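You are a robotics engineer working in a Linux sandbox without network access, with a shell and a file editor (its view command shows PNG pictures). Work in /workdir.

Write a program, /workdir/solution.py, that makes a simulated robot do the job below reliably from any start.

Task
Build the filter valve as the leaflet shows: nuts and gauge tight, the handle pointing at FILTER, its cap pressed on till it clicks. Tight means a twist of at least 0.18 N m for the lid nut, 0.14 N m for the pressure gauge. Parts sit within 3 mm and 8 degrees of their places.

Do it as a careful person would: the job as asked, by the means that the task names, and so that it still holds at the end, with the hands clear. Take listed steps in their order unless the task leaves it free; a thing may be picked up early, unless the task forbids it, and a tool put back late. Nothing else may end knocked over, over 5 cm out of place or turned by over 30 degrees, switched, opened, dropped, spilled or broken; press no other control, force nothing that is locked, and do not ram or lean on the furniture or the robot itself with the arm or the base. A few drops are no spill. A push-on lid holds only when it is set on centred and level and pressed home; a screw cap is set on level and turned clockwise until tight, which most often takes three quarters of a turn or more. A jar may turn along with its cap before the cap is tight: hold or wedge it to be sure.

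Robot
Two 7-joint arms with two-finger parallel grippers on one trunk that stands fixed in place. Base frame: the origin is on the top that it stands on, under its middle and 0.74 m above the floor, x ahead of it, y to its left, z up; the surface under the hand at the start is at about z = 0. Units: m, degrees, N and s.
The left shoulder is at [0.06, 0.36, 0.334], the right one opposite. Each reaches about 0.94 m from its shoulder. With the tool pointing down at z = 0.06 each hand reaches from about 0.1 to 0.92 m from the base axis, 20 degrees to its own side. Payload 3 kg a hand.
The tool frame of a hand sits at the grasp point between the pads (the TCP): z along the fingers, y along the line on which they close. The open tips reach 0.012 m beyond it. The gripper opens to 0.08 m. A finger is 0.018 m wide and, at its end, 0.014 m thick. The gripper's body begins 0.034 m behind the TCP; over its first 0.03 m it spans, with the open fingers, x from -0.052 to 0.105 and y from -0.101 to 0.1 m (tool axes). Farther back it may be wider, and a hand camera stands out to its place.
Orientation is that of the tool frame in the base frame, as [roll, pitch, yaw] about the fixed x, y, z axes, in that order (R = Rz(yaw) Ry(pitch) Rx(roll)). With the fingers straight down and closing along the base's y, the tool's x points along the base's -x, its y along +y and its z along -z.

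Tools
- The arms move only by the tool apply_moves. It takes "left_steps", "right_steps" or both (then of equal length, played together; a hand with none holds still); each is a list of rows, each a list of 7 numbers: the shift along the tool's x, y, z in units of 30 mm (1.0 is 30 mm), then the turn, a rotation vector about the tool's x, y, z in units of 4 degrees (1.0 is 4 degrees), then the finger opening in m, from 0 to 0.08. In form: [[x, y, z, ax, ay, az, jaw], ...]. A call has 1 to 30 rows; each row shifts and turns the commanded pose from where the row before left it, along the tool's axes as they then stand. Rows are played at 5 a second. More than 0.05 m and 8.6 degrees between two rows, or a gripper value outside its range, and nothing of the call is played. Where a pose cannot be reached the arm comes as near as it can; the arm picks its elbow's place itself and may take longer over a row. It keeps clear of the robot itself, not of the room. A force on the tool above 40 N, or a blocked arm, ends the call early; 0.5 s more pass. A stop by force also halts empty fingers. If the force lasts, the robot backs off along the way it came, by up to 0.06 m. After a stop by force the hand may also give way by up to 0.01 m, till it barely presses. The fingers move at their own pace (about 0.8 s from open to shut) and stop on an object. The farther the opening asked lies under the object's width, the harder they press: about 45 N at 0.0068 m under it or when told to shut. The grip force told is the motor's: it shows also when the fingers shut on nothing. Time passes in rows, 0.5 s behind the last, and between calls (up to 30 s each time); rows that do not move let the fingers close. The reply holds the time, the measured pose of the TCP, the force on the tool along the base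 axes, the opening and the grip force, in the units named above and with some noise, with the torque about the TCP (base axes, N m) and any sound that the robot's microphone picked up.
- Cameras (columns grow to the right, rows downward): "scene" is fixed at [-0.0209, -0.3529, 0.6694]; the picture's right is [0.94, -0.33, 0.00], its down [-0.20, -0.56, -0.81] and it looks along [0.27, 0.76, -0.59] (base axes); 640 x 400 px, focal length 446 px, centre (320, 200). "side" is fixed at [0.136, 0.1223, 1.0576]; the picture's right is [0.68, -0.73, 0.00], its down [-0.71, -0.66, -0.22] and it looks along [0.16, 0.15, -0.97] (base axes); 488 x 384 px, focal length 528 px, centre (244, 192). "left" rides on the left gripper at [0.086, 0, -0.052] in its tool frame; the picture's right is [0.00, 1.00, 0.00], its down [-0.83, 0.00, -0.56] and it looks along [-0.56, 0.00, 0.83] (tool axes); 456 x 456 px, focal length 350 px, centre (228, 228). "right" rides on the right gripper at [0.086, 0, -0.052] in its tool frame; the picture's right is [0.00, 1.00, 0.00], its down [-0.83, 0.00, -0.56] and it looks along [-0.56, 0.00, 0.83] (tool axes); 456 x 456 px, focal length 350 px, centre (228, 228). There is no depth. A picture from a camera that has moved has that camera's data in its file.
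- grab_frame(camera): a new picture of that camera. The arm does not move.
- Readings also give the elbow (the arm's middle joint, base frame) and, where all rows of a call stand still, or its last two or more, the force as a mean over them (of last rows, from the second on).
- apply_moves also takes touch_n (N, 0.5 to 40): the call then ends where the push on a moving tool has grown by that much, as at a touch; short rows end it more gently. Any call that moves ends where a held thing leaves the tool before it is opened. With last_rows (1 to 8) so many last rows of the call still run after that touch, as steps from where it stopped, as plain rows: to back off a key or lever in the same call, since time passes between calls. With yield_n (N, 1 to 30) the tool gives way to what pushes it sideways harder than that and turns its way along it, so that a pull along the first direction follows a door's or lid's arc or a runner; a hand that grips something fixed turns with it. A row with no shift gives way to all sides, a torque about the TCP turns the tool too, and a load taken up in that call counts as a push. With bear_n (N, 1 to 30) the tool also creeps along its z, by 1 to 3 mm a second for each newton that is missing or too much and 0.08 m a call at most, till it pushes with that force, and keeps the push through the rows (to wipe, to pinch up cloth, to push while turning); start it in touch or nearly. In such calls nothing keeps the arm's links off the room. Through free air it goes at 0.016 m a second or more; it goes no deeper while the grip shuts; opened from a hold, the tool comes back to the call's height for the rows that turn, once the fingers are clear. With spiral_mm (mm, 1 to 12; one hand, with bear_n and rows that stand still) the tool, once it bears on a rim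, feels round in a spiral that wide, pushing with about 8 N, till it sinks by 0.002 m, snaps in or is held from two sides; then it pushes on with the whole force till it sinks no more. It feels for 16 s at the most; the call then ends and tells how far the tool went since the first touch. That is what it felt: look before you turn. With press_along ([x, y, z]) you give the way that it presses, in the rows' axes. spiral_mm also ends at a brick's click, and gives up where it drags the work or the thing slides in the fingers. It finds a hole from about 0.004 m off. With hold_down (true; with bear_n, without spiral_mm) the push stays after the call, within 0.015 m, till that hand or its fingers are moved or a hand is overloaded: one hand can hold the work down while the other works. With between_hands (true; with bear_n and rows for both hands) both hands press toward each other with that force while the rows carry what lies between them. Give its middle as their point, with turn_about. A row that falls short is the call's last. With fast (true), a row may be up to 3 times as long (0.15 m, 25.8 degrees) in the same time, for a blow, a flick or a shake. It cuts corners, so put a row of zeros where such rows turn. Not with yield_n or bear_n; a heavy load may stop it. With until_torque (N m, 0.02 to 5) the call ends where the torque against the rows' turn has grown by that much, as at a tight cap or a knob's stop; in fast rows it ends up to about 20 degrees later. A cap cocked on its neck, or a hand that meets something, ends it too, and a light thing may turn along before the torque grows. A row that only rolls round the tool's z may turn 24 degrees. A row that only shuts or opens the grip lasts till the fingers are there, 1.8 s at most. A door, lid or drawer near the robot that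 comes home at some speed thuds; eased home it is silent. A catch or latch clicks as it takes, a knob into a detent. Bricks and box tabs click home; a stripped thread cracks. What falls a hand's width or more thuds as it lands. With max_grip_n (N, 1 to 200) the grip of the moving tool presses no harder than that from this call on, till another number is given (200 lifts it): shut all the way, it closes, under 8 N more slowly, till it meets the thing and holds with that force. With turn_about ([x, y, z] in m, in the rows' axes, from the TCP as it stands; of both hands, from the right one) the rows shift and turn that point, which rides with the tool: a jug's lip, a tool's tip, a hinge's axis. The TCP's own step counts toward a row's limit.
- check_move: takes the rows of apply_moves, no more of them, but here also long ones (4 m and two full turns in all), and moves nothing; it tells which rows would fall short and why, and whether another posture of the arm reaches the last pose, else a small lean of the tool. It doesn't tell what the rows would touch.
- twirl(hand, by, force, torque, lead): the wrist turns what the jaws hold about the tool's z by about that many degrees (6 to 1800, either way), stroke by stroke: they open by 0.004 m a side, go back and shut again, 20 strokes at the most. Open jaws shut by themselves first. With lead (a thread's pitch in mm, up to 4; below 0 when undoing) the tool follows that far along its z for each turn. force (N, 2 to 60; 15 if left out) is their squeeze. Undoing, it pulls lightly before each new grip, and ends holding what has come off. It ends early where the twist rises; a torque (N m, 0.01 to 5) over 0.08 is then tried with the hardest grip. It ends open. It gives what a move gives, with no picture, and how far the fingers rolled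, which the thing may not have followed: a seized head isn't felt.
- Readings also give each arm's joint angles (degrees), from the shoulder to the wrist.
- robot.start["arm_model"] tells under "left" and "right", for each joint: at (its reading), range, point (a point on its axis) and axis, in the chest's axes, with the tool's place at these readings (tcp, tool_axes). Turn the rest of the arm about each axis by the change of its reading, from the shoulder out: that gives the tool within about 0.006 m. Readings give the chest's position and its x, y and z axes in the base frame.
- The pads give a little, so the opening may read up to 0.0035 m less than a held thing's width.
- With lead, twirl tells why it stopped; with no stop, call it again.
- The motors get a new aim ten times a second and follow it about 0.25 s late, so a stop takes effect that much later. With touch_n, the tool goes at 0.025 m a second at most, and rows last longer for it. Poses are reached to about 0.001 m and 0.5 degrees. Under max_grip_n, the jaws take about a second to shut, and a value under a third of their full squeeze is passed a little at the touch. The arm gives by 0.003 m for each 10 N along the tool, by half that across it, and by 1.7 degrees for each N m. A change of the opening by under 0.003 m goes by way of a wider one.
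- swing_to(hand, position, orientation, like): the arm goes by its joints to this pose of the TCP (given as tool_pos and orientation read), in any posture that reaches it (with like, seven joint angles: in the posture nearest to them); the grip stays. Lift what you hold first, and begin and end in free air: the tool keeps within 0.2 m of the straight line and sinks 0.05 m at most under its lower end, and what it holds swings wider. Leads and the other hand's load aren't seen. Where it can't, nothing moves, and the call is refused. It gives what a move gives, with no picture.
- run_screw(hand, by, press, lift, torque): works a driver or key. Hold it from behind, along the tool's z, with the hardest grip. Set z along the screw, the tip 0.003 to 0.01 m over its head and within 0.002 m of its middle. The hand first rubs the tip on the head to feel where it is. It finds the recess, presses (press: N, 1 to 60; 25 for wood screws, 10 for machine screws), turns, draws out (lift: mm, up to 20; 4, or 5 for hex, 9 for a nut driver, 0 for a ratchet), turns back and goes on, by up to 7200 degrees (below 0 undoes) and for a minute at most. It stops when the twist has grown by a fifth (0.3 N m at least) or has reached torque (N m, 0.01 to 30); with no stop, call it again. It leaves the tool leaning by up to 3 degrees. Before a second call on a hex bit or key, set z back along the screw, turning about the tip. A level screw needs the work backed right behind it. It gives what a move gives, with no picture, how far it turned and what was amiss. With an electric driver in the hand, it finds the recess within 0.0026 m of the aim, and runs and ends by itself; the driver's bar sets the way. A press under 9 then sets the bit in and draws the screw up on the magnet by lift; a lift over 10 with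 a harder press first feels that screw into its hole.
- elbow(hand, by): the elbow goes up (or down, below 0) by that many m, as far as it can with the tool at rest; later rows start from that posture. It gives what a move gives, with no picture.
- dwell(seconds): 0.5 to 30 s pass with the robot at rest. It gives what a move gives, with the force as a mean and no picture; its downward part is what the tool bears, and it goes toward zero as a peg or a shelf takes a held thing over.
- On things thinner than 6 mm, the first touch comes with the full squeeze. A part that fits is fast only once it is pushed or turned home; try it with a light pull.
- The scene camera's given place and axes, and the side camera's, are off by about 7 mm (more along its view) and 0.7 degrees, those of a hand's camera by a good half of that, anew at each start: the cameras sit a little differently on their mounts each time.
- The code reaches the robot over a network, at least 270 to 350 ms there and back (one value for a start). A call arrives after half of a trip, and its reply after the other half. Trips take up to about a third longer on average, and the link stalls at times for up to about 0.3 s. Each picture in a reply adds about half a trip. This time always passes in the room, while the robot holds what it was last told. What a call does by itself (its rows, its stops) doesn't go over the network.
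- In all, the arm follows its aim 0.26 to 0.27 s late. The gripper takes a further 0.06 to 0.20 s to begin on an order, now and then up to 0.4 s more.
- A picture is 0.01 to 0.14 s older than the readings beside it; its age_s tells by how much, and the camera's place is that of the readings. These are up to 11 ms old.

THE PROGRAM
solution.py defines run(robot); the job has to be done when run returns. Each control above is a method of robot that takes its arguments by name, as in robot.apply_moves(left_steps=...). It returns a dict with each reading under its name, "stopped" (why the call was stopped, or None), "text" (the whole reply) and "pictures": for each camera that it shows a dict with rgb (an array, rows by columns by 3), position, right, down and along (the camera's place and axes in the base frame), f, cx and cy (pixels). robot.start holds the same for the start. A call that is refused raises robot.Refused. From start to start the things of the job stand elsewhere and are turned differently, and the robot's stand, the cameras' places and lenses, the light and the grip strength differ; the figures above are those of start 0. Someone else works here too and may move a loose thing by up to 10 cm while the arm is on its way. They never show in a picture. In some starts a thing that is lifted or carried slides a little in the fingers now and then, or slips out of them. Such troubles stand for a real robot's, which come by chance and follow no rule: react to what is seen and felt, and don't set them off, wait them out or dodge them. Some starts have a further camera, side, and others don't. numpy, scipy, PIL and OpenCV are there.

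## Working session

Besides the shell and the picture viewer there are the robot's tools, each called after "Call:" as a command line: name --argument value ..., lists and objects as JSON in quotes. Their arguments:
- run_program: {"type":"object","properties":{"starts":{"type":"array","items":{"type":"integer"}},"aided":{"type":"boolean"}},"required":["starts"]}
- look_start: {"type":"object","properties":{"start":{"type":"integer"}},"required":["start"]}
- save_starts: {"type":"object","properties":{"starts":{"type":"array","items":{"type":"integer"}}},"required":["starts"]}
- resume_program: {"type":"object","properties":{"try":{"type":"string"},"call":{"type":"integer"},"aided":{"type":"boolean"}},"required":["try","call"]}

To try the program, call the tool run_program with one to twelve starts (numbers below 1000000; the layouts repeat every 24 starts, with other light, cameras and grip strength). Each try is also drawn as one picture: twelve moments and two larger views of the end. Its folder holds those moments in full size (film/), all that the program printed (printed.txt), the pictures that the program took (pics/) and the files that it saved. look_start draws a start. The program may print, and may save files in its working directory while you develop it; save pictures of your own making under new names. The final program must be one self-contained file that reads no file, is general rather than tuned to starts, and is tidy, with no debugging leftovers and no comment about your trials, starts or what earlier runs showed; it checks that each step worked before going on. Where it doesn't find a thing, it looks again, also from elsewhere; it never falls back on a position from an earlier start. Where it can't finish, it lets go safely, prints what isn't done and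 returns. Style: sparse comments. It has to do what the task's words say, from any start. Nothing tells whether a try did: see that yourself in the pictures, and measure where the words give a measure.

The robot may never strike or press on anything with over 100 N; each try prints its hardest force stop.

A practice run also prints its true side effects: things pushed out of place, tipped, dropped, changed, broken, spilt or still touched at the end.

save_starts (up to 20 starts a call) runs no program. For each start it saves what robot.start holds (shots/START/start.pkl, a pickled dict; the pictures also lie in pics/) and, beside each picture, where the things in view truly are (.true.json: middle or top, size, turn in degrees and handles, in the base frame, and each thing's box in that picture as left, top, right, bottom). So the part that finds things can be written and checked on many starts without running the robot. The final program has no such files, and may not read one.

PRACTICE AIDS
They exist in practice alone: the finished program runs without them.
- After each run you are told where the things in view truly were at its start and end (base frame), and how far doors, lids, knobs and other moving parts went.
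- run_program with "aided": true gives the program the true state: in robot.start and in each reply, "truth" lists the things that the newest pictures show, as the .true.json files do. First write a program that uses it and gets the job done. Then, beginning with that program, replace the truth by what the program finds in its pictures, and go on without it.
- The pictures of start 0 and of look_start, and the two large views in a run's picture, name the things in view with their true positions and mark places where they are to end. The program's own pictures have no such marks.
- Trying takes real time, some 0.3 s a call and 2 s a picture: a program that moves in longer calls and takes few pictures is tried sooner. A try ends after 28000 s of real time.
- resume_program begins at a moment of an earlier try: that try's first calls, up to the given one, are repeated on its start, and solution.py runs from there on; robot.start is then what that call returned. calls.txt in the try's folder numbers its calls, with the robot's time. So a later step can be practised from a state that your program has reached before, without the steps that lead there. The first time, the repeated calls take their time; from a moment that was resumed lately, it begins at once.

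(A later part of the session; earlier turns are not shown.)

```bash
cd /workdir; sed -n 145,755p solution.py
```

```text
    return (apart - BALL_RADIUS[use_a, None] - BALL_RADIUS[use_b]).min((-1, -2))


# ---------------------------------------------------------------- the parts

class Shape:
    """A part in its own frame (given in mm): upright cylinders, and the circles and lines that show as edges."""

    def __init__(self, solids, rims=(), lines=(), sides=()):
        self.solids = self.opaque = np.array(solids, float).reshape(-1, 5) / 1000
        self.sides = np.array(sides, float).reshape(-1, 5) / 1000
        points, tangents = [np.zeros((0, 3))], [np.zeros((0, 3))]
        for x, y, r, z in rims:
            angles = np.linspace(0, 360, int(np.clip(4 * r, 20, 110)), endpoint=False)
            points.append([x, y, z] + r * unit(angles))
            tangents.append(unit(angles + 90))
        for x0, y0, x1, y1, z in lines:
            run = np.array([x1 - x0, y1 - y0, 0.0])
            share = np.linspace(0.1, 0.9, max(3, int(np.linalg.norm(run) / 2)))
            points.append([x0, y0, z] + share[:, None] * run)
            tangents.append(np.tile(run / np.linalg.norm(run), (len(share), 1)))
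        self.points, self.tangents = np.vstack(points) / 1000, np.vstack(tangents)
        self.measure()

    def measure(self):
        self.cans = np.array([np.vstack([[x, y, z] + r * unit(np.arange(0, 360, 18)) for z in ends])
                              for x, y, r, *ends in self.solids])
        self.radius = (np.hypot(*self.solids[:, :2].T) + self.solids[:, 2]).max()
        self.height = self.solids[:, 4].max()
        self.centre = (self.hull.min(0) + self.hull.max(0)) / 2
        self.size = np.linalg.norm(self.hull - self.centre, axis=1).max()

    @property
    def footprint(self):
        """Points round and within the part's outline, at the level of its foot."""
        return np.vstack([[x, y, 0] + r * unit(np.linspace(0, 360, int(400 * r) + 5, endpoint=False))
                          for x, y, outer in np.unique(self.solids[:, :3], axis=0) for r in np.arange(outer, 0.004, -0.024)]
                         + [np.zeros(3)])

    @property
    def hull(self):
        return self.cans.reshape(-1, 3)

    def edges(self, eye):
        """Edge points and their directions as seen from `eye`, with the cylinders' outlines."""
        points, tangents = [self.points], [self.tangents]
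        for x, y, r, z0, z1 in self.sides:
            toward = eye[:2] - [x, y]
            far = np.linalg.norm(toward)
            if far > 2 * r:
                heights = np.arange(z0 + 0.001, z1, 0.0015)[:, None] * [0, 0, 1]
                for way in (-1, 1):
                    points.append([x, y, 0] + r * unit(heading(toward) + way * np.degrees(np.arccos(r / far))) + heights)
                    tangents.append(np.tile([0.0, 0, 1], (len(heights), 1)))
        return np.vstack(points), np.vstack(tangents)


class Assembly(Shape):
    """The body together with the parts that have been fitted to it."""

    def __init__(self, fitted=()):
        super().__init__(BODY_SOLIDS, BODY_RIMS)
        for kind, at in fitted:
            shape, at = SHAPES[kind], np.array(at) / 1000
            shift = np.array([at[0], at[1], 0, at[2], at[2]])
            self.solids = self.opaque = np.vstack([self.solids, shape.solids + shift])
            self.sides = np.vstack([self.sides, shape.sides + shift])
            self.points = np.vstack([self.points, shape.points + at])
            self.tangents = np.vstack([self.tangents, shape.tangents])
        self.measure()


class Coil(Shape):
    def __init__(self, r, wire, pitch, top, turns):
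        super().__init__([(0, 0, r + wire, 0, top + wire)])
        self.wire, self.angles = wire / 1000, np.linspace(-360 * turns, 0, int(60 * turns))
        self.middle = (r * unit(self.angles) + (top + pitch * self.angles / 360)[:, None] * [0, 0, 1]) / 1000
        self.along = unit(self.angles + 90) + [0, 0, pitch / (2 * np.pi * r)]
        self.opaque = np.zeros((0, 5))

    def edges(self, eye):
        """The outlines of the wire's end turns, where they stand against the background."""
        out = np.cross(self.along, eye - self.middle)
        out *= self.wire / np.linalg.norm(out, axis=1, keepdims=True)
        facing = unit(self.angles) @ unit(heading(eye))
        top, bottom = self.angles > -355, self.angles < self.angles[0] + 355
        outer, inner = (top & (facing < 0.2)) | (bottom & (facing > 0.2)), top & (facing > 0.3)
        return (np.vstack([(self.middle + out)[outer], (self.middle - out)[inner]]),
                np.vstack([self.along[outer], self.along[inner]]))


def outline(corners, z):
    return [(*a, *b, z) for a, b in zip(corners, corners[1:] + corners[:1])]


def mirrored(half):
    return half + [(-x, y) for x, y in reversed(half) if x]


def ring(r, hole, h):
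    return Shape([(0, 0, r, 0, h)], [(0, 0, r - 0.1, 0.5), (0, 0, r, h - 0.4), (0, 0, hole, h)])


def spokes():
    for angle in range(90, 450, 72):
        out, across = unit(angle)[:2], unit(angle + 90)[:2]
        for way in (-2.6, 2.6):
            yield (*(13 * out + way * across), *(46 * out + way * across), 5)


# The gauge post, the lid's FILTER mark and the handle's tip all lie toward -y.
STUDS = [(59.25, -41.47), (-59.25, -41.47), (-46.47, 55.39), (46.47, 55.39)]
POST = (0, -102.4)
PORTS = [(72, 0), (-72, 0), (0, 72)]
BODY_SOLIDS = ([(0, 0, 60, 0, 66), (*POST, 10.8, 25, 61.5), (*POST, 4.5, 0, 68.5), (0, -80, 10, 25, 46)]
               + [(*s, 12.4, 54, 66) for s in STUDS] + [(*s, 4, 0, 82) for s in STUDS]
               + [(*p, 24, 0, 48) for p in PORTS])
BODY_RIMS = ([(0, 0, 59.9, 66.1), (0, 0, 55.1, 66.1), (*POST, 10.8, 61.5), (*POST, 3.9, 68.5)]
             + [(*s, 12.36, 66) for s in STUDS] + [(*s, 3.2, 82) for s in STUDS])
SECTOR = [(17.5, 9, 42, 22.3, 8.5), (42, 22.3, 47.5, 0, 8.5), (21, 7, 41, 17.5, 15.5)]
HANDLE_OUTLINE = mirrored([(0, -33.8), (15, -12), (15, 14), (9, 25.5), (9.8, 81), (4, 88)])

SHAPES = {
    "gasket": Shape([(0, 0, 53.3, 0, 5), (0, 0, 11, 0, 17)],
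                    [(0, 0, 53.1, 5), (0, 0, 47.1, 5), (0, 0, 10.9, 17), (0, 0, 4.2, 17)], spokes()),
    "rotor": Shape([(0, 0, 51.3, 0, 8.5), (0, 0, 16.5, 0, 23), (0, 0, 8, 0, 94), (0, 0, 2.5, 0, 100.5)],
                   [(0, 0, 51.2, 8.5), (0, 0, 16.4, 23)],
                   [(x0 * x, y0 * y, x1 * x, y1 * y, z) for x0, y0, x1, y1, z in SECTOR for x in (-1, 1) for y in (-1, 1)],
                   [(0, 0, 7.7, 30, 74)]),
    "seat": ring(17, 9.6, 8),
    "collar": ring(21.3, 8.2, 8),
    "spring": Coil(12.9, 1.4, 4.0, 17.8, 4),
    "lid": Shape([(0, 0, 60.7, 0, 14), (0, 0, 24.5, 0, 56)] + [(*s, 12.4, 6, 14) for s in STUDS],
                 [(0, 0, 60.6, 14), (0, 0, 24.4, 56), (0, 0, 8.4, 56)]
                 + [(*s, r, 14) for s in STUDS for r in (12.4, 4.55)]),
    "nut": Shape([(0, 0, 12.4, 3, 16), (0, 0, 8.5, 0, 3)], [(0, 0, 12.2, 16), (0, 0, 4.3, 16), (0, 0, 6.2, 16)]),
    "gauge": Shape([(0, 0, 21, 11, 30), (0, 0, 8.5, 0, 11)], [(0, 0, 19.4, 30.2)], sides=[(0, 0, 21, 12, 28)]),
    "handle": Shape([(0, 0, 15, 0, 18), (0, -17, 9, 0, 18)] + [(0, y, 9, 0, 18) for y in range(20, 81, 12)],
                    lines=outline(HANDLE_OUTLINE, 17.8) + outline(mirrored([(5.6, -8.5), (5.6, 8.5)]), 18)
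                    + outline(mirrored([(0, -29.7), (5.3, -19.3)]), 18)),
    "cap": Shape([(0, 0, 12.3, 0, 11.5)], [(0, 0, 12.3, 0.3), (0, 0, 11.7, 11.4)], sides=[(0, 0, 12.3, 0, 10)]),
}


# The turn after which a part looks the same again; the round ones are left out.
PERIODS = {"body": 360, "gasket": 72, "rotor": 180, "spring": 360, "lid": 360, "handle": 360}


class Part:
    def __init__(self, kind, xy, yaw=0.0):
        self.kind, self.shape = kind, Assembly() if kind == "body" else SHAPES[kind]
        self.p, self.R = np.array([xy[0], xy[1], 0.0]), turn(2, yaw)
        self.freedom, self.score = [0, 1, 5] if kind in PERIODS else [0, 1], 0.0

    @property
    def yaw(self):
        return heading(self.R[:, 0])

    @property
    def upright(self):
        return self.R[2, 2] > 0.999

    @property
    def middle(self):
        return self.p + self.R @ self.shape.centre

    def at(self, x=0.0, y=0.0, z=0.0):
        """The place of a point given in the part's own mm."""
        return self.p + self.R @ [x, y, z] / 1000

    def reverse(self):
        self.p, self.R = self.at(z=1000 * self.shape.height), self.R @ turn(0, 180)

    def cylinders(self):
        s = self.shape.solids
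        if not self.upright:
            return np.array([[*self.middle[:2], self.shape.size / 2, 0, self.shape.size]])
        return np.c_[self.p[:2] + s[:, :2] @ self.R[:2, :2].T, s[:, 2], s[:, 3:] + self.p[2]]


# ---------------------------------------------------------------- measuring in pictures

CAMERA_AT = np.array([0.0866, 0.0, -0.0524])
CAMERA_ALONG = np.array([-0.562, 0.0, 0.827])


def ramp(value, zero, one):
    return np.clip((value - zero) / (one - zero), 0, 1)


class Shot:
    """A picture of the hand camera; `mount` is the shared correction of its given place (mm, degrees)."""

    def __init__(self, picture, mount, gap):
        self.rgb, self.mount, self.gap = np.asarray(picture["rgb"]), mount, gap
        self.image = cv2.GaussianBlur((self.rgb / 255.0).astype(np.float32) ** 0.7, (0, 0), 0.7)
        self.f, self.centre = picture["f"], np.array([picture["cx"], picture["cy"]]) - 0.5
        u, _, vt = np.linalg.svd(np.array([picture["right"], picture["down"], picture["along"]], float).T)
        self.given = np.array(picture["position"], float), u @ vt
        right = np.array([0.0, 1.0, 0.0])
        axes = self.given[1] @ np.array([right, np.cross(CAMERA_ALONG, right), CAMERA_ALONG])
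        self.tool = self.given[0] - axes @ CAMERA_AT, axes

    def camera(self):
        eye, axes = self.given
        return eye + axes @ self.mount[:3] / 1000, axes @ from_rotvec(self.mount[3:])

    def project(self, points):
        eye, axes = self.camera()
        seen = (points - eye) @ axes
        return seen[..., :2] / np.maximum(seen[..., 2:], 1e-3) * self.f + self.centre

    def on_level(self, pixels, z):
        eye, axes = self.camera()
        xy = (np.asarray(pixels, float) - self.centre) / self.f
        rays = np.concatenate([xy, np.ones(xy.shape[:-1] + (1,))], -1) @ axes.T
        return eye + rays * ((z - eye[2]) / np.minimum(rays[..., 2], -1e-3))[..., None]

    def sample(self, pixels, image=None):
        pixels = np.asarray(pixels, np.float32)
        return cv2.remap(self.image if image is None else image, pixels[..., 0], pixels[..., 1],
                         cv2.INTER_LINEAR, borderMode=cv2.BORDER_REPLICATE)

    @cached_property
    def colours(self):
        """How much each pixel is of each colour, judged against the mat round it."""
        log = np.log(cv2.GaussianBlur(self.rgb.astype(np.float32), (0, 0), 0.7) + 6)
        green, warm, light = log[..., 1] - (log[..., 0] + log[..., 2]) / 2, log[..., 0] - log[..., 2], log.mean(2)
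        sure = (green > 0.07) & (abs(warm - 0.05) < 0.3)
        if sure.sum() > 2000:
            green, warm = green - np.median(green[sure]) + 0.125, warm - np.median(warm[sure])
        plain = ramp(abs(warm), 0.3, 0.17)
        mat, grey = plain * ramp(green, 0.055, 0.095), plain * ramp(green, 0.095, 0.055)
        light -= ndimage.uniform_filter(light * mat, 101) / (ndimage.uniform_filter(mat, 101) + 1e-4)
        found = {"white": plain * ramp(green, 0.12, 0.08) * ramp(light, 0.15, 0.35), "dark": grey * ramp(light, 0.4, 0.2),
                 "red": ramp(warm, 0.25, 0.45) * ramp(green, 0.05, -0.04), "blue": ramp(warm, -0.25, -0.45),
                 "yellow": ramp(warm, 0.3, 0.5) * ramp(green, 0.04, 0.11), "brass": ramp(warm, 0.05, 0.25),
                 "mat": mat * ramp(light, 0.45, 0.3), "grey": ramp(green, 0.11, 0.06) * ramp(light, -0.3, 0.0) * plain}
        found["dull"] = np.maximum(plain * ramp(light, 0.4, 0.2), ramp(light, -0.2, -0.5))
        found["lit mat"] = found["mat"] * ramp(light, -0.3, -0.1)
        found["other"] = plain * np.maximum(grey, ramp(abs(light), 0.15, 0.4))
        return found

    @cached_property
    def open_view(self):
        """A picture that is 1 where the table can be seen past the fingers."""
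        pixels = np.stack(np.meshgrid(*map(np.arange, self.rgb.shape[1::-1])), -1)
        return self.shows(self.on_level(pixels.reshape(-1, 2), 0.0)).reshape(pixels.shape[:2]).astype(np.float32)

    def shows(self, points, others=()):
        """Which points lie in the picture and behind neither a finger nor one of the other parts."""
        pixels = self.project(points)
        clear = ((pixels > 5) & (pixels < np.array(self.rgb.shape[1::-1]) - 6)).all(-1)
        eye = self.camera()[0]
        origin, axes = self.tool
        start, run = (eye - origin) @ axes, (points - eye) @ axes + 1e-12
        for side in (-1, 1):
            for half, inner, outer, back, front in ((0.0105, -0.0005, 0.017, -0.013, 0.0135),
                                                    (0.0125, 0.003, 0.032, -0.05, -0.008)):
                corners = np.array([[-half, side * (self.gap / 2 + inner), back],
                                    [half, side * (self.gap / 2 + outer), front]])
                cuts = (corners[:, None] - start) / run
                clear &= cuts.min(0).max(-1) > np.minimum(cuts.max(0).min(-1), 1.0)
        for other in others:
            clear &= ~hidden((points - other.p) @ other.R, (eye - other.p) @ other.R, other.shape.solids, 0.002)
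        return clear


def hidden(points, eye, solids, grow):
    """Whether the line of sight to each point passes through an upright cylinder."""
    run = (eye - points)[:, None]
    off = points[:, None, :2] - solids[:, :2]
    a, b = (run[..., :2] ** 2).sum(-1) + 1e-12, (off * run[..., :2]).sum(-1)
    root = b * b - a * ((off ** 2).sum(-1) - (solids[:, 2] + grow) ** 2)
    half = np.sqrt(np.maximum(root, 0))
    low, high = [(z - points[:, None, 2]) / run[..., 2] for z in (solids[:, 3] - grow, solids[:, 4] + grow)]
    enter = np.maximum(np.maximum((-b - half) / a, np.minimum(low, high)), 0)
    return ((root > 0) & (enter < np.minimum((-b + half) / a, np.maximum(low, high)))).any(1)


def visible_edges(shot, part, others=()):
    """The part's edge points in view (own frame), their pixels and the edges' normals in the picture."""
    eye = (shot.camera()[0] - part.p) @ part.R
    points, tangents = part.shape.edges(eye)
    keep = ~hidden(points, eye, part.shape.opaque, -0.0007) & shot.shows(part.p + points @ part.R.T, others)
    points, tangents = points[keep], tangents[keep]
    pixels = shot.project(part.p + points @ part.R.T)
    along = shot.project(part.p + (points + 1e-4 * tangents) @ part.R.T) - pixels
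    return points, pixels, along[:, ::-1] * [1, -1] / (np.linalg.norm(along, axis=1, keepdims=True) + 1e-12)


def find_edges(shot, pixels, normals, reach):
    """Offset and strength of the likeliest edge within `reach` pixels along each normal."""
    steps = np.arange(-reach - 1, reach + 1.01, 0.25)
    profile = shot.sample(pixels[:, None] + normals[:, None] * steps[:, None])
< truncated lines 296-344 >
...vec(frame @ change[3:]) @ R
        if calibrate:
            mount[:] = first_mount + x[len(free):]

    def misses(x):
        place(x)
        return np.concatenate([((shot.project(part.p + points @ part.R.T) - goals) * normals).sum(1)
                               for shot, points, goals, normals in marks])

    x = np.zeros(len(free) + 6 * calibrate)
    for reach in reaches:
        marks, strengths = [], []
        for shot in shots:
            points, pixels, normals = visible_edges(shot, part, others)
            if len(points):
                offsets, strength = find_edges(shot, pixels, normals, reach)
                marks.append((shot, points, pixels + normals * offsets[:, None], normals))
                strengths.append(strength)
        if sum(map(len, strengths)) < 12:
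            return 0.0
        trust = np.clip((np.concatenate(strengths) - 0.012) / 0.035, 0, 1)
        miss = misses(x)
        J = np.stack([(misses(x + 0.01 * e) - miss) / 0.01 for e in np.eye(len(x))], 1)
        move = np.zeros(len(x))
        for _ in range(5):
            weight = trust / (1 + ((miss + J @ move) / (reach / 3)) ** 2)
            move = -np.linalg.solve(J.T @ (weight[:, None] * J) + 0.05 * np.eye(len(x)), J.T @ (weight * miss))
        x += move
        miss = misses(x)
    return float(np.mean((abs(miss) < 0.9) * trust))


def fit_mount(shots, body):
    """Find the camera's true place on the hand, and the body's pose, from several views of the body."""
    mount, p, R, points = shots[0].mount, body.p, body.R, body.shape.points[::6]

    def misses(x):
        body.p, body.R, mount[:] = p + [x[0] / 1000, x[1] / 1000, 0], turn(2, x[2]) @ R, x[3:]
        off = np.array([shot.project(body.p + points @ body.R.T) for shot in shots]) - goals
        return np.r_[off.ravel(), mount / [4, 4, 4, 0.4, 0.4, 0.4]]

    goals = []
    for shot in shots:
        seen = Part("body", p, heading(R[:, 0]))
        search(shot, seen, np.vstack([square(0.021, 0.0015) + [0, 0, z] for z in (0, -0.007, 0.007)]), turn(2, [-2, 0, 2]))
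        fit([shot], seen, [0, 1, 2, 5], reaches=(4, 3, 2, 1.5))
        goals.append(shot.project(seen.p + points @ seen.R.T))
    misses(optimize.least_squares(misses, np.r_[0, 0, 0, mount], loss="soft_l1").x)
    return fit(shots, body, body.freedom, calibrate=True, reaches=(4, 3, 2, 1.5, 1.2, 1.2))


# ---------------------------------------------------------------- finding things

COUNTS = {"body": 1, "lid": 1, "rotor": 1, "gasket": 1, "handle": 1, "gauge": 1, "collar": 1, "seat": 2, "cap": 1,
          "nut": 4, "spring": 1}

# Rings round a part's axis (radii and height in mm) and the colour that each has from above.
LOOKS = {
    "body": [("dark", 0, 58, 55), ("mat", 115, 125, 55)],
    "lid": [("dark", 0, 58, 14), ("mat", 66, 76, 14)],
    "rotor": [("white", 18, 48, 8), ("mat", 56, 66, 8)],
    "gasket": [("red", 48.5, 52, 5), ("mat", 58, 66, 5)],
    "handle": [("blue", 10.5, 13.5, 18), ("dull", 0, 4, 18), ("mat", 22, 32, 18)],
    "gauge": [("white", 0, 8, 30), ("white", 8, 17, 30), ("mat", 27, 35, 30)],
    "collar": [("white", 11, 19, 8), ("dull", 0, 5, 8), ("mat", 25, 31, 8)],
    "seat": [("yellow", 11, 15.5, 8), ("dull", 0, 5, 8), ("mat", 21, 27, 8)],
    "cap": [("red", 0, 10, 11), ("mat", 17, 24, 11)],
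    "nut": [("grey", 7.5, 10.5, 16), ("brass", 0, 5.5, 16), ("mat", 18, 25, 16)],
    "spring": [("other", 10, 15, 12), ("dull", 0, 8, 12), ("mat", 21, 27, 12)],
}


def likely_places(shot, kind, step=0.002):
    """Places where the picture has the part's colours, with a score from 0 to 1."""
    ticks = np.arange(-0.3, 0.3, step)
    plane = np.stack(np.meshgrid(ticks, ticks, [0.0]), -1)[:, :, 0] + shot.on_level(shot.centre, 0.0)
    score = 1.0
    for colour, inner, outer, z in LOOKS[kind]:
        pixels = shot.project(plane + [0, 0, z / 1000])
        seen = shot.sample(pixels, shot.open_view)
        reach = np.arange(-outer // 2, outer // 2 + 2) * step * 1000
        radius = np.hypot(*np.meshgrid(reach[abs(reach) <= outer], reach[abs(reach) <= outer]))
        band = ((radius >= inner) & (radius <= outer)).astype(np.float32)
        coloured = seen * shot.sample(pixels, shot.colours[colour])
        share, part = (cv2.filter2D(m, -1, band / band.sum()) for m in (seen, coloured))
        score = score * part / np.maximum(share, 0.6 if colour == "mat" else 0.9)
    peaks = (score > 0.2) & (score == ndimage.maximum_filter(score, 15))
    return sorted(zip(score[peaks], plane[peaks]), key=lambda peak: -peak[0])


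def settle(shot, part, span, others=()):
    """Match a part of any turn near its supposed place; returns the quality of the fit."""
    if part.kind != "handle":
        search(shot, part, square(span, max(0.001, span / 30)), others=others)
        fit([shot], part, [0, 1], others)
    if part.kind in PERIODS:
        turns = np.arange(0, PERIODS[part.kind], 30 if part.kind == "spring" else 2.5)
        solids = part.shape.solids
        tops = (solids[:, None, [0, 1, 4]] + 0.7 * solids[:, None, 2:3] * unit(np.arange(0, 360, 45))).reshape(-1, 3)
        tops = part.p + tops @ (part.R @ turn(2, turns)).transpose(0, 2, 1)
        bare = np.where(shot.shows(tops.reshape(-1, 3)).reshape(len(turns), -1),
                        shot.sample(shot.project(tops), shot.colours["mat"]), 0.1).mean(1)
        turns = turns[bare < bare.min() + 0.04] if part.kind in ("body", "lid", "handle") else turns
        search(shot, part, square(span if part.kind == "handle" else 0.0015, 0.0015), turn(2, turns), others)
    return fit([shot], part, part.freedom, others)


def sightings(shot, kinds):
    """Parts that a picture from above seems to show, each with a score from its colours and its edges."""
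    found = []
    for kind in kinds:
        for score, place in likely_places(shot, kind)[:COUNTS[kind] + 2]:
            part = Part(kind, place)
            part.score = score * settle(shot, part, 0.014 if kind in ("body", "lid") else 0.003)
            found.append(part)
    return found


def choose(candidates, wanted, chosen=()):
    """Add the best candidates of each kind that do not overlap what is already chosen."""
    chosen = list(chosen)
    for part in sorted(candidates, key=lambda part: -part.score):
        taken = np.vstack([c.cylinders() for c in chosen] + [np.zeros((0, 5))])
        free = np.linalg.norm(taken[:, :2] - part.p[:2], axis=1) > taken[:, 2] + 0.6 * part.shape.solids[0, 2]
        if free.all() and part.score > 0.25 and sum(c.kind == part.kind for c in chosen) < wanted[part.kind]:
            chosen.append(part)
    return chosen


def obstacle_heights(shots, parts, grid, cell):
    """Heights of whatever else stands on the table: the leaflet slopes away, the rest is taken as upright."""
    def seen(colour):
        return np.max([shot.sample(shot.project(grid), shot.open_view * cv2.blur(shot.colours[colour], (5, 5)))
                       for shot in shots], axis=0)

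    def patches(colour, size):
        return ndimage.binary_dilation(ndimage.binary_opening(seen(colour) > 0.6, np.ones((size, size))), np.ones((11, 5)))

    free = (seen("mat") > 0.5) | (grid[..., 0] < 0.2)
    for x, y, r, _, top in (cylinder for part in parts for cylinder in part.cylinders()):
        free |= np.hypot(grid[..., 0] - x, grid[..., 1] - y) < r + 0.006 + 0.2 * top
    taken = ndimage.binary_opening(~free, np.ones((2, 2)))
    along = grid[..., 0] - np.maximum.accumulate(np.where(taken, -1.0, grid[..., 0]), axis=0)
    bulk = ndimage.maximum_filter(ndimage.distance_transform_edt(taken) * cell, 13)
    leaflet = patches("grey", 2) & ~patches("brass", 7)
    upright = np.where(bulk < 0.04, 1.5 * bulk + 0.01, 0.125 * ~leaflet)
    return np.where(taken, np.clip(np.maximum(1.4 * along, upright), 0, 0.27), 0)


# ---------------------------------------------------------------- parts that have fallen

OWN_COLOURS = {"gasket": "red", "cap": "red", "seat": "yellow", "handle": "blue"}
# The tilts at which a part can come to rest; rings and the spring are the same either way up.
STANCES = {"nut": (0, 90, 180), "gauge": (0, 90, 180), "cap": (0, 90), "seat": (0, 90), "collar": (0, 90), "spring": (0, 90),
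           "rotor": (0, 118), "lid": (0, 134), "gasket": (0, 166), "handle": (0,)}


def silhouette(shot, parts, corner=0, size=None):
    mask = np.zeros(size or shot.rgb.shape[:2], np.uint8)
    for part in parts:
        for pixels in shot.project(part.p + part.shape.cans @ part.R.T) - corner:
            cv2.fillConvexPoly(mask, cv2.convexHull(np.int32(16 * pixels.clip(-2000, 2000))), 1, shift=4)
    return mask


def evidence(shot, kind, known):
    """For each pixel, from 1 where it may show an unaccounted part of this kind to -1 where the mat shows."""
    colours = shot.colours
    own = colours[OWN_COLOURS[kind]] if kind in OWN_COLOURS else 1 - colours["mat"] - colours["red"] - colours["blue"]
    alike = [part for part in known if kind not in OWN_COLOURS or OWN_COLOURS.get(part.kind) == OWN_COLOURS[kind]]
    own = own.clip(0, 1) * shot.open_view * (cv2.dilate(silhouette(shot, alike), np.ones((7, 7))) == 0)
    solid = ndimage.binary_fill_holes(ndimage.binary_closing(own > 0.5, iterations=2 + 3 * (kind == "spring")))
    against = (0.25 + 0.75 * colours["lit mat"]) * (0.4 if kind in ("gauge", "spring") else 1)
    return np.where(ndimage.binary_erosion(solid), 1, own - (1 - own) * against).astype(np.float32)


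def suspects(shot, kind, known):
    """Places where something of the part's size and colour lies apart from everything else."""
    shape, scale = SHAPES[kind], shot.f / np.linalg.norm(shot.on_level(shot.centre, 0.0) - shot.given[0])
    own = (evidence(shot, kind, known) > 0.3).astype(np.float32)
    reach = 1.15 * scale * shape.size
    ticks = np.arange(-int(reach) - 7, int(reach) + 8)
    radius = np.hypot(*np.meshgrid(ticks, ticks))
    area = scale ** 2 * (2 * shape.solids[:, 2] * (shape.solids[:, 4] - shape.solids[:, 3])).sum()
    core = cv2.filter2D(own, -1, np.clip(1 - (radius / reach) ** 2, 0, 1).astype(np.float32)) / min(area, reach ** 2)
    band = ((radius > reach) & (radius < reach + 7)).astype(np.float32)
    score = np.tanh(core) - 2 * cv2.filter2D(own, -1, band / band.sum())
    rows, columns = np.nonzero((score > 0.3) & (score == ndimage.maximum_filter(score, int(2 * reach))))
    return shot.on_level(np.c_[columns, rows], shape.centre[2])


class Outlines:
    """Matches a part of any attitude to its outlines in several pictures of a place."""

    def __init__(self, shots, kind, place, known):
        self.part, self.views = Part(kind, place), []
        self.size = self.part.shape.size
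        ray = (shots[0].given[0] - place) / (shots[0].given[0] - place)[2]
        heights = np.arange(-0.012, 0.13, 0.004)
        grid = place + square(0.012 + self.size / 4, 0.003) + heights[:, None, None] * ray
        maps, votes = [evidence(shot, kind, known) for shot in shots], -4 * heights[:, None]
        for shot, weights in zip(shots, maps):
            blur = 0.5 * self.size * shot.f / np.linalg.norm(shot.given[0] - place)
            votes = votes + shot.sample(shot.project(grid), cv2.GaussianBlur(weights.clip(0, 1), (0, 0), blur))
        self.centre = grid.reshape(-1, 3)[votes.argmax()]
        for shot, weights in zip(shots, maps):
            reach = 1.8 * self.size * shot.f / np.linalg.norm(shot.given[0] - self.centre)
            low, high = (np.int32(shot.project(self.centre) + way * reach).clip(0, weights.shape[::-1]) for way in (-1, 1))
            if (high > low).all():
                self.views.append((shot, low, weights[low[1]:high[1], low[0]:high[0]]))

    def masks(self, middle, R):
        self.part.p, self.part.R = middle - R @ self.part.shape.centre, R
        return [(silhouette(shot, [self.part], corner, weights.shape), weights) for shot, corner, weights in self.views]

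    def score(self, middle, R, resting):
        """How well a pose fits, with the part on the table or at least not in it."""
        lowest = middle[2] + ((self.part.shape.hull - self.part.shape.centre) @ R[2]).min()
        middle = middle - [0, 0, lowest if resting else min(lowest, 0)]
        return sum(weights[mask > 0].sum() for mask, weights in self.masks(middle, R)), middle, R

    def refine(self, best, free):
        for step in (0.2, 0.1, 0.05, 0.02):
            moves = [(step * self.size * way[:3], from_rotvec(100 * step * way[3:]))
                     for way in [*np.eye(6)[free], *-np.eye(6)[free]]]
            for _ in range(8):
                before = best[0]
                for shift, spin in moves:
                    best = max(best, self.score(best[1] + shift, spin @ best[2], 2 not in free), key=itemgetter(0))
                if best[0] == before:
                    break
        return best

    def match(self):
        """The best fitting part; its score is the share of its outlines that the pictures fill and do not overrun."""
        handicap = 0.03 * sum(weights.clip(0, 1)[mask > 0].sum() for mask, weights in self.masks(self.centre, np.eye(3)))
        found = []
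        for tilt in STANCES[self.part.kind]:
            spins = range(0, 360, 45) if self.part.kind == "lid" and tilt else [0]
            attitudes = [turn(2, yaw) @ turn(1, tilt) @ turn(2, spin) for yaw in range(0, 360, 20) for spin in spins]
            for rank, free in enumerate(([0, 1, 5], [0, 1, 2, 5])):
                starts = sorted((self.score(self.centre, R, not rank) for R in attitudes), key=itemgetter(0))
                for start in starts[-5 if tilt or self.part.kind == "handle" else -1:]:
                    match = self.refine(start, free)
                    found.append((match[0] - 2 * rank * handicap, match))
        for _, start in sorted(found, key=itemgetter(0))[-2:]:
            match = self.refine(start, list(range(6)))
            found.append((match[0] - 3 * handicap, match))
        score, middle, R = max(found, key=itemgetter(0))[1]
        masks = self.masks(middle, R)
        overrun = sum(weights[cv2.dilate(mask, np.ones((11, 11))) > cv2.dilate(mask, np.ones((3, 3)))].clip(0, 1).sum()
                      for mask, weights in masks)
        self.part.score = (score - overrun) / (1 + sum(mask.sum() for mask, _ in masks))
        return self.part


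def unevenness(shot, cap):
    """How much the red varies over the end taken for the cap's top; the open end shows its hole."""
    face = square(0.0095, 0.0005)
    face = face[np.linalg.norm(face, axis=1) < 0.0095]
    colour = shot.sample(shot.project(cap.p + (face + [0, 0, cap.shape.height]) @ cap.R.T)[None])[0] ** 3
    red, plane = np.log(np.maximum(colour[:, 0] - colour[:, 1], 1e-4)) / 3, face + [0, 0, 1]
    return np.ptp(np.percentile(red - plane @ np.linalg.lstsq(plane, red, rcond=None)[0], [3, 97]))


# ---------------------------------------------------------------- room and motion

def box_points(x, y, z, spacing=0.011):
```

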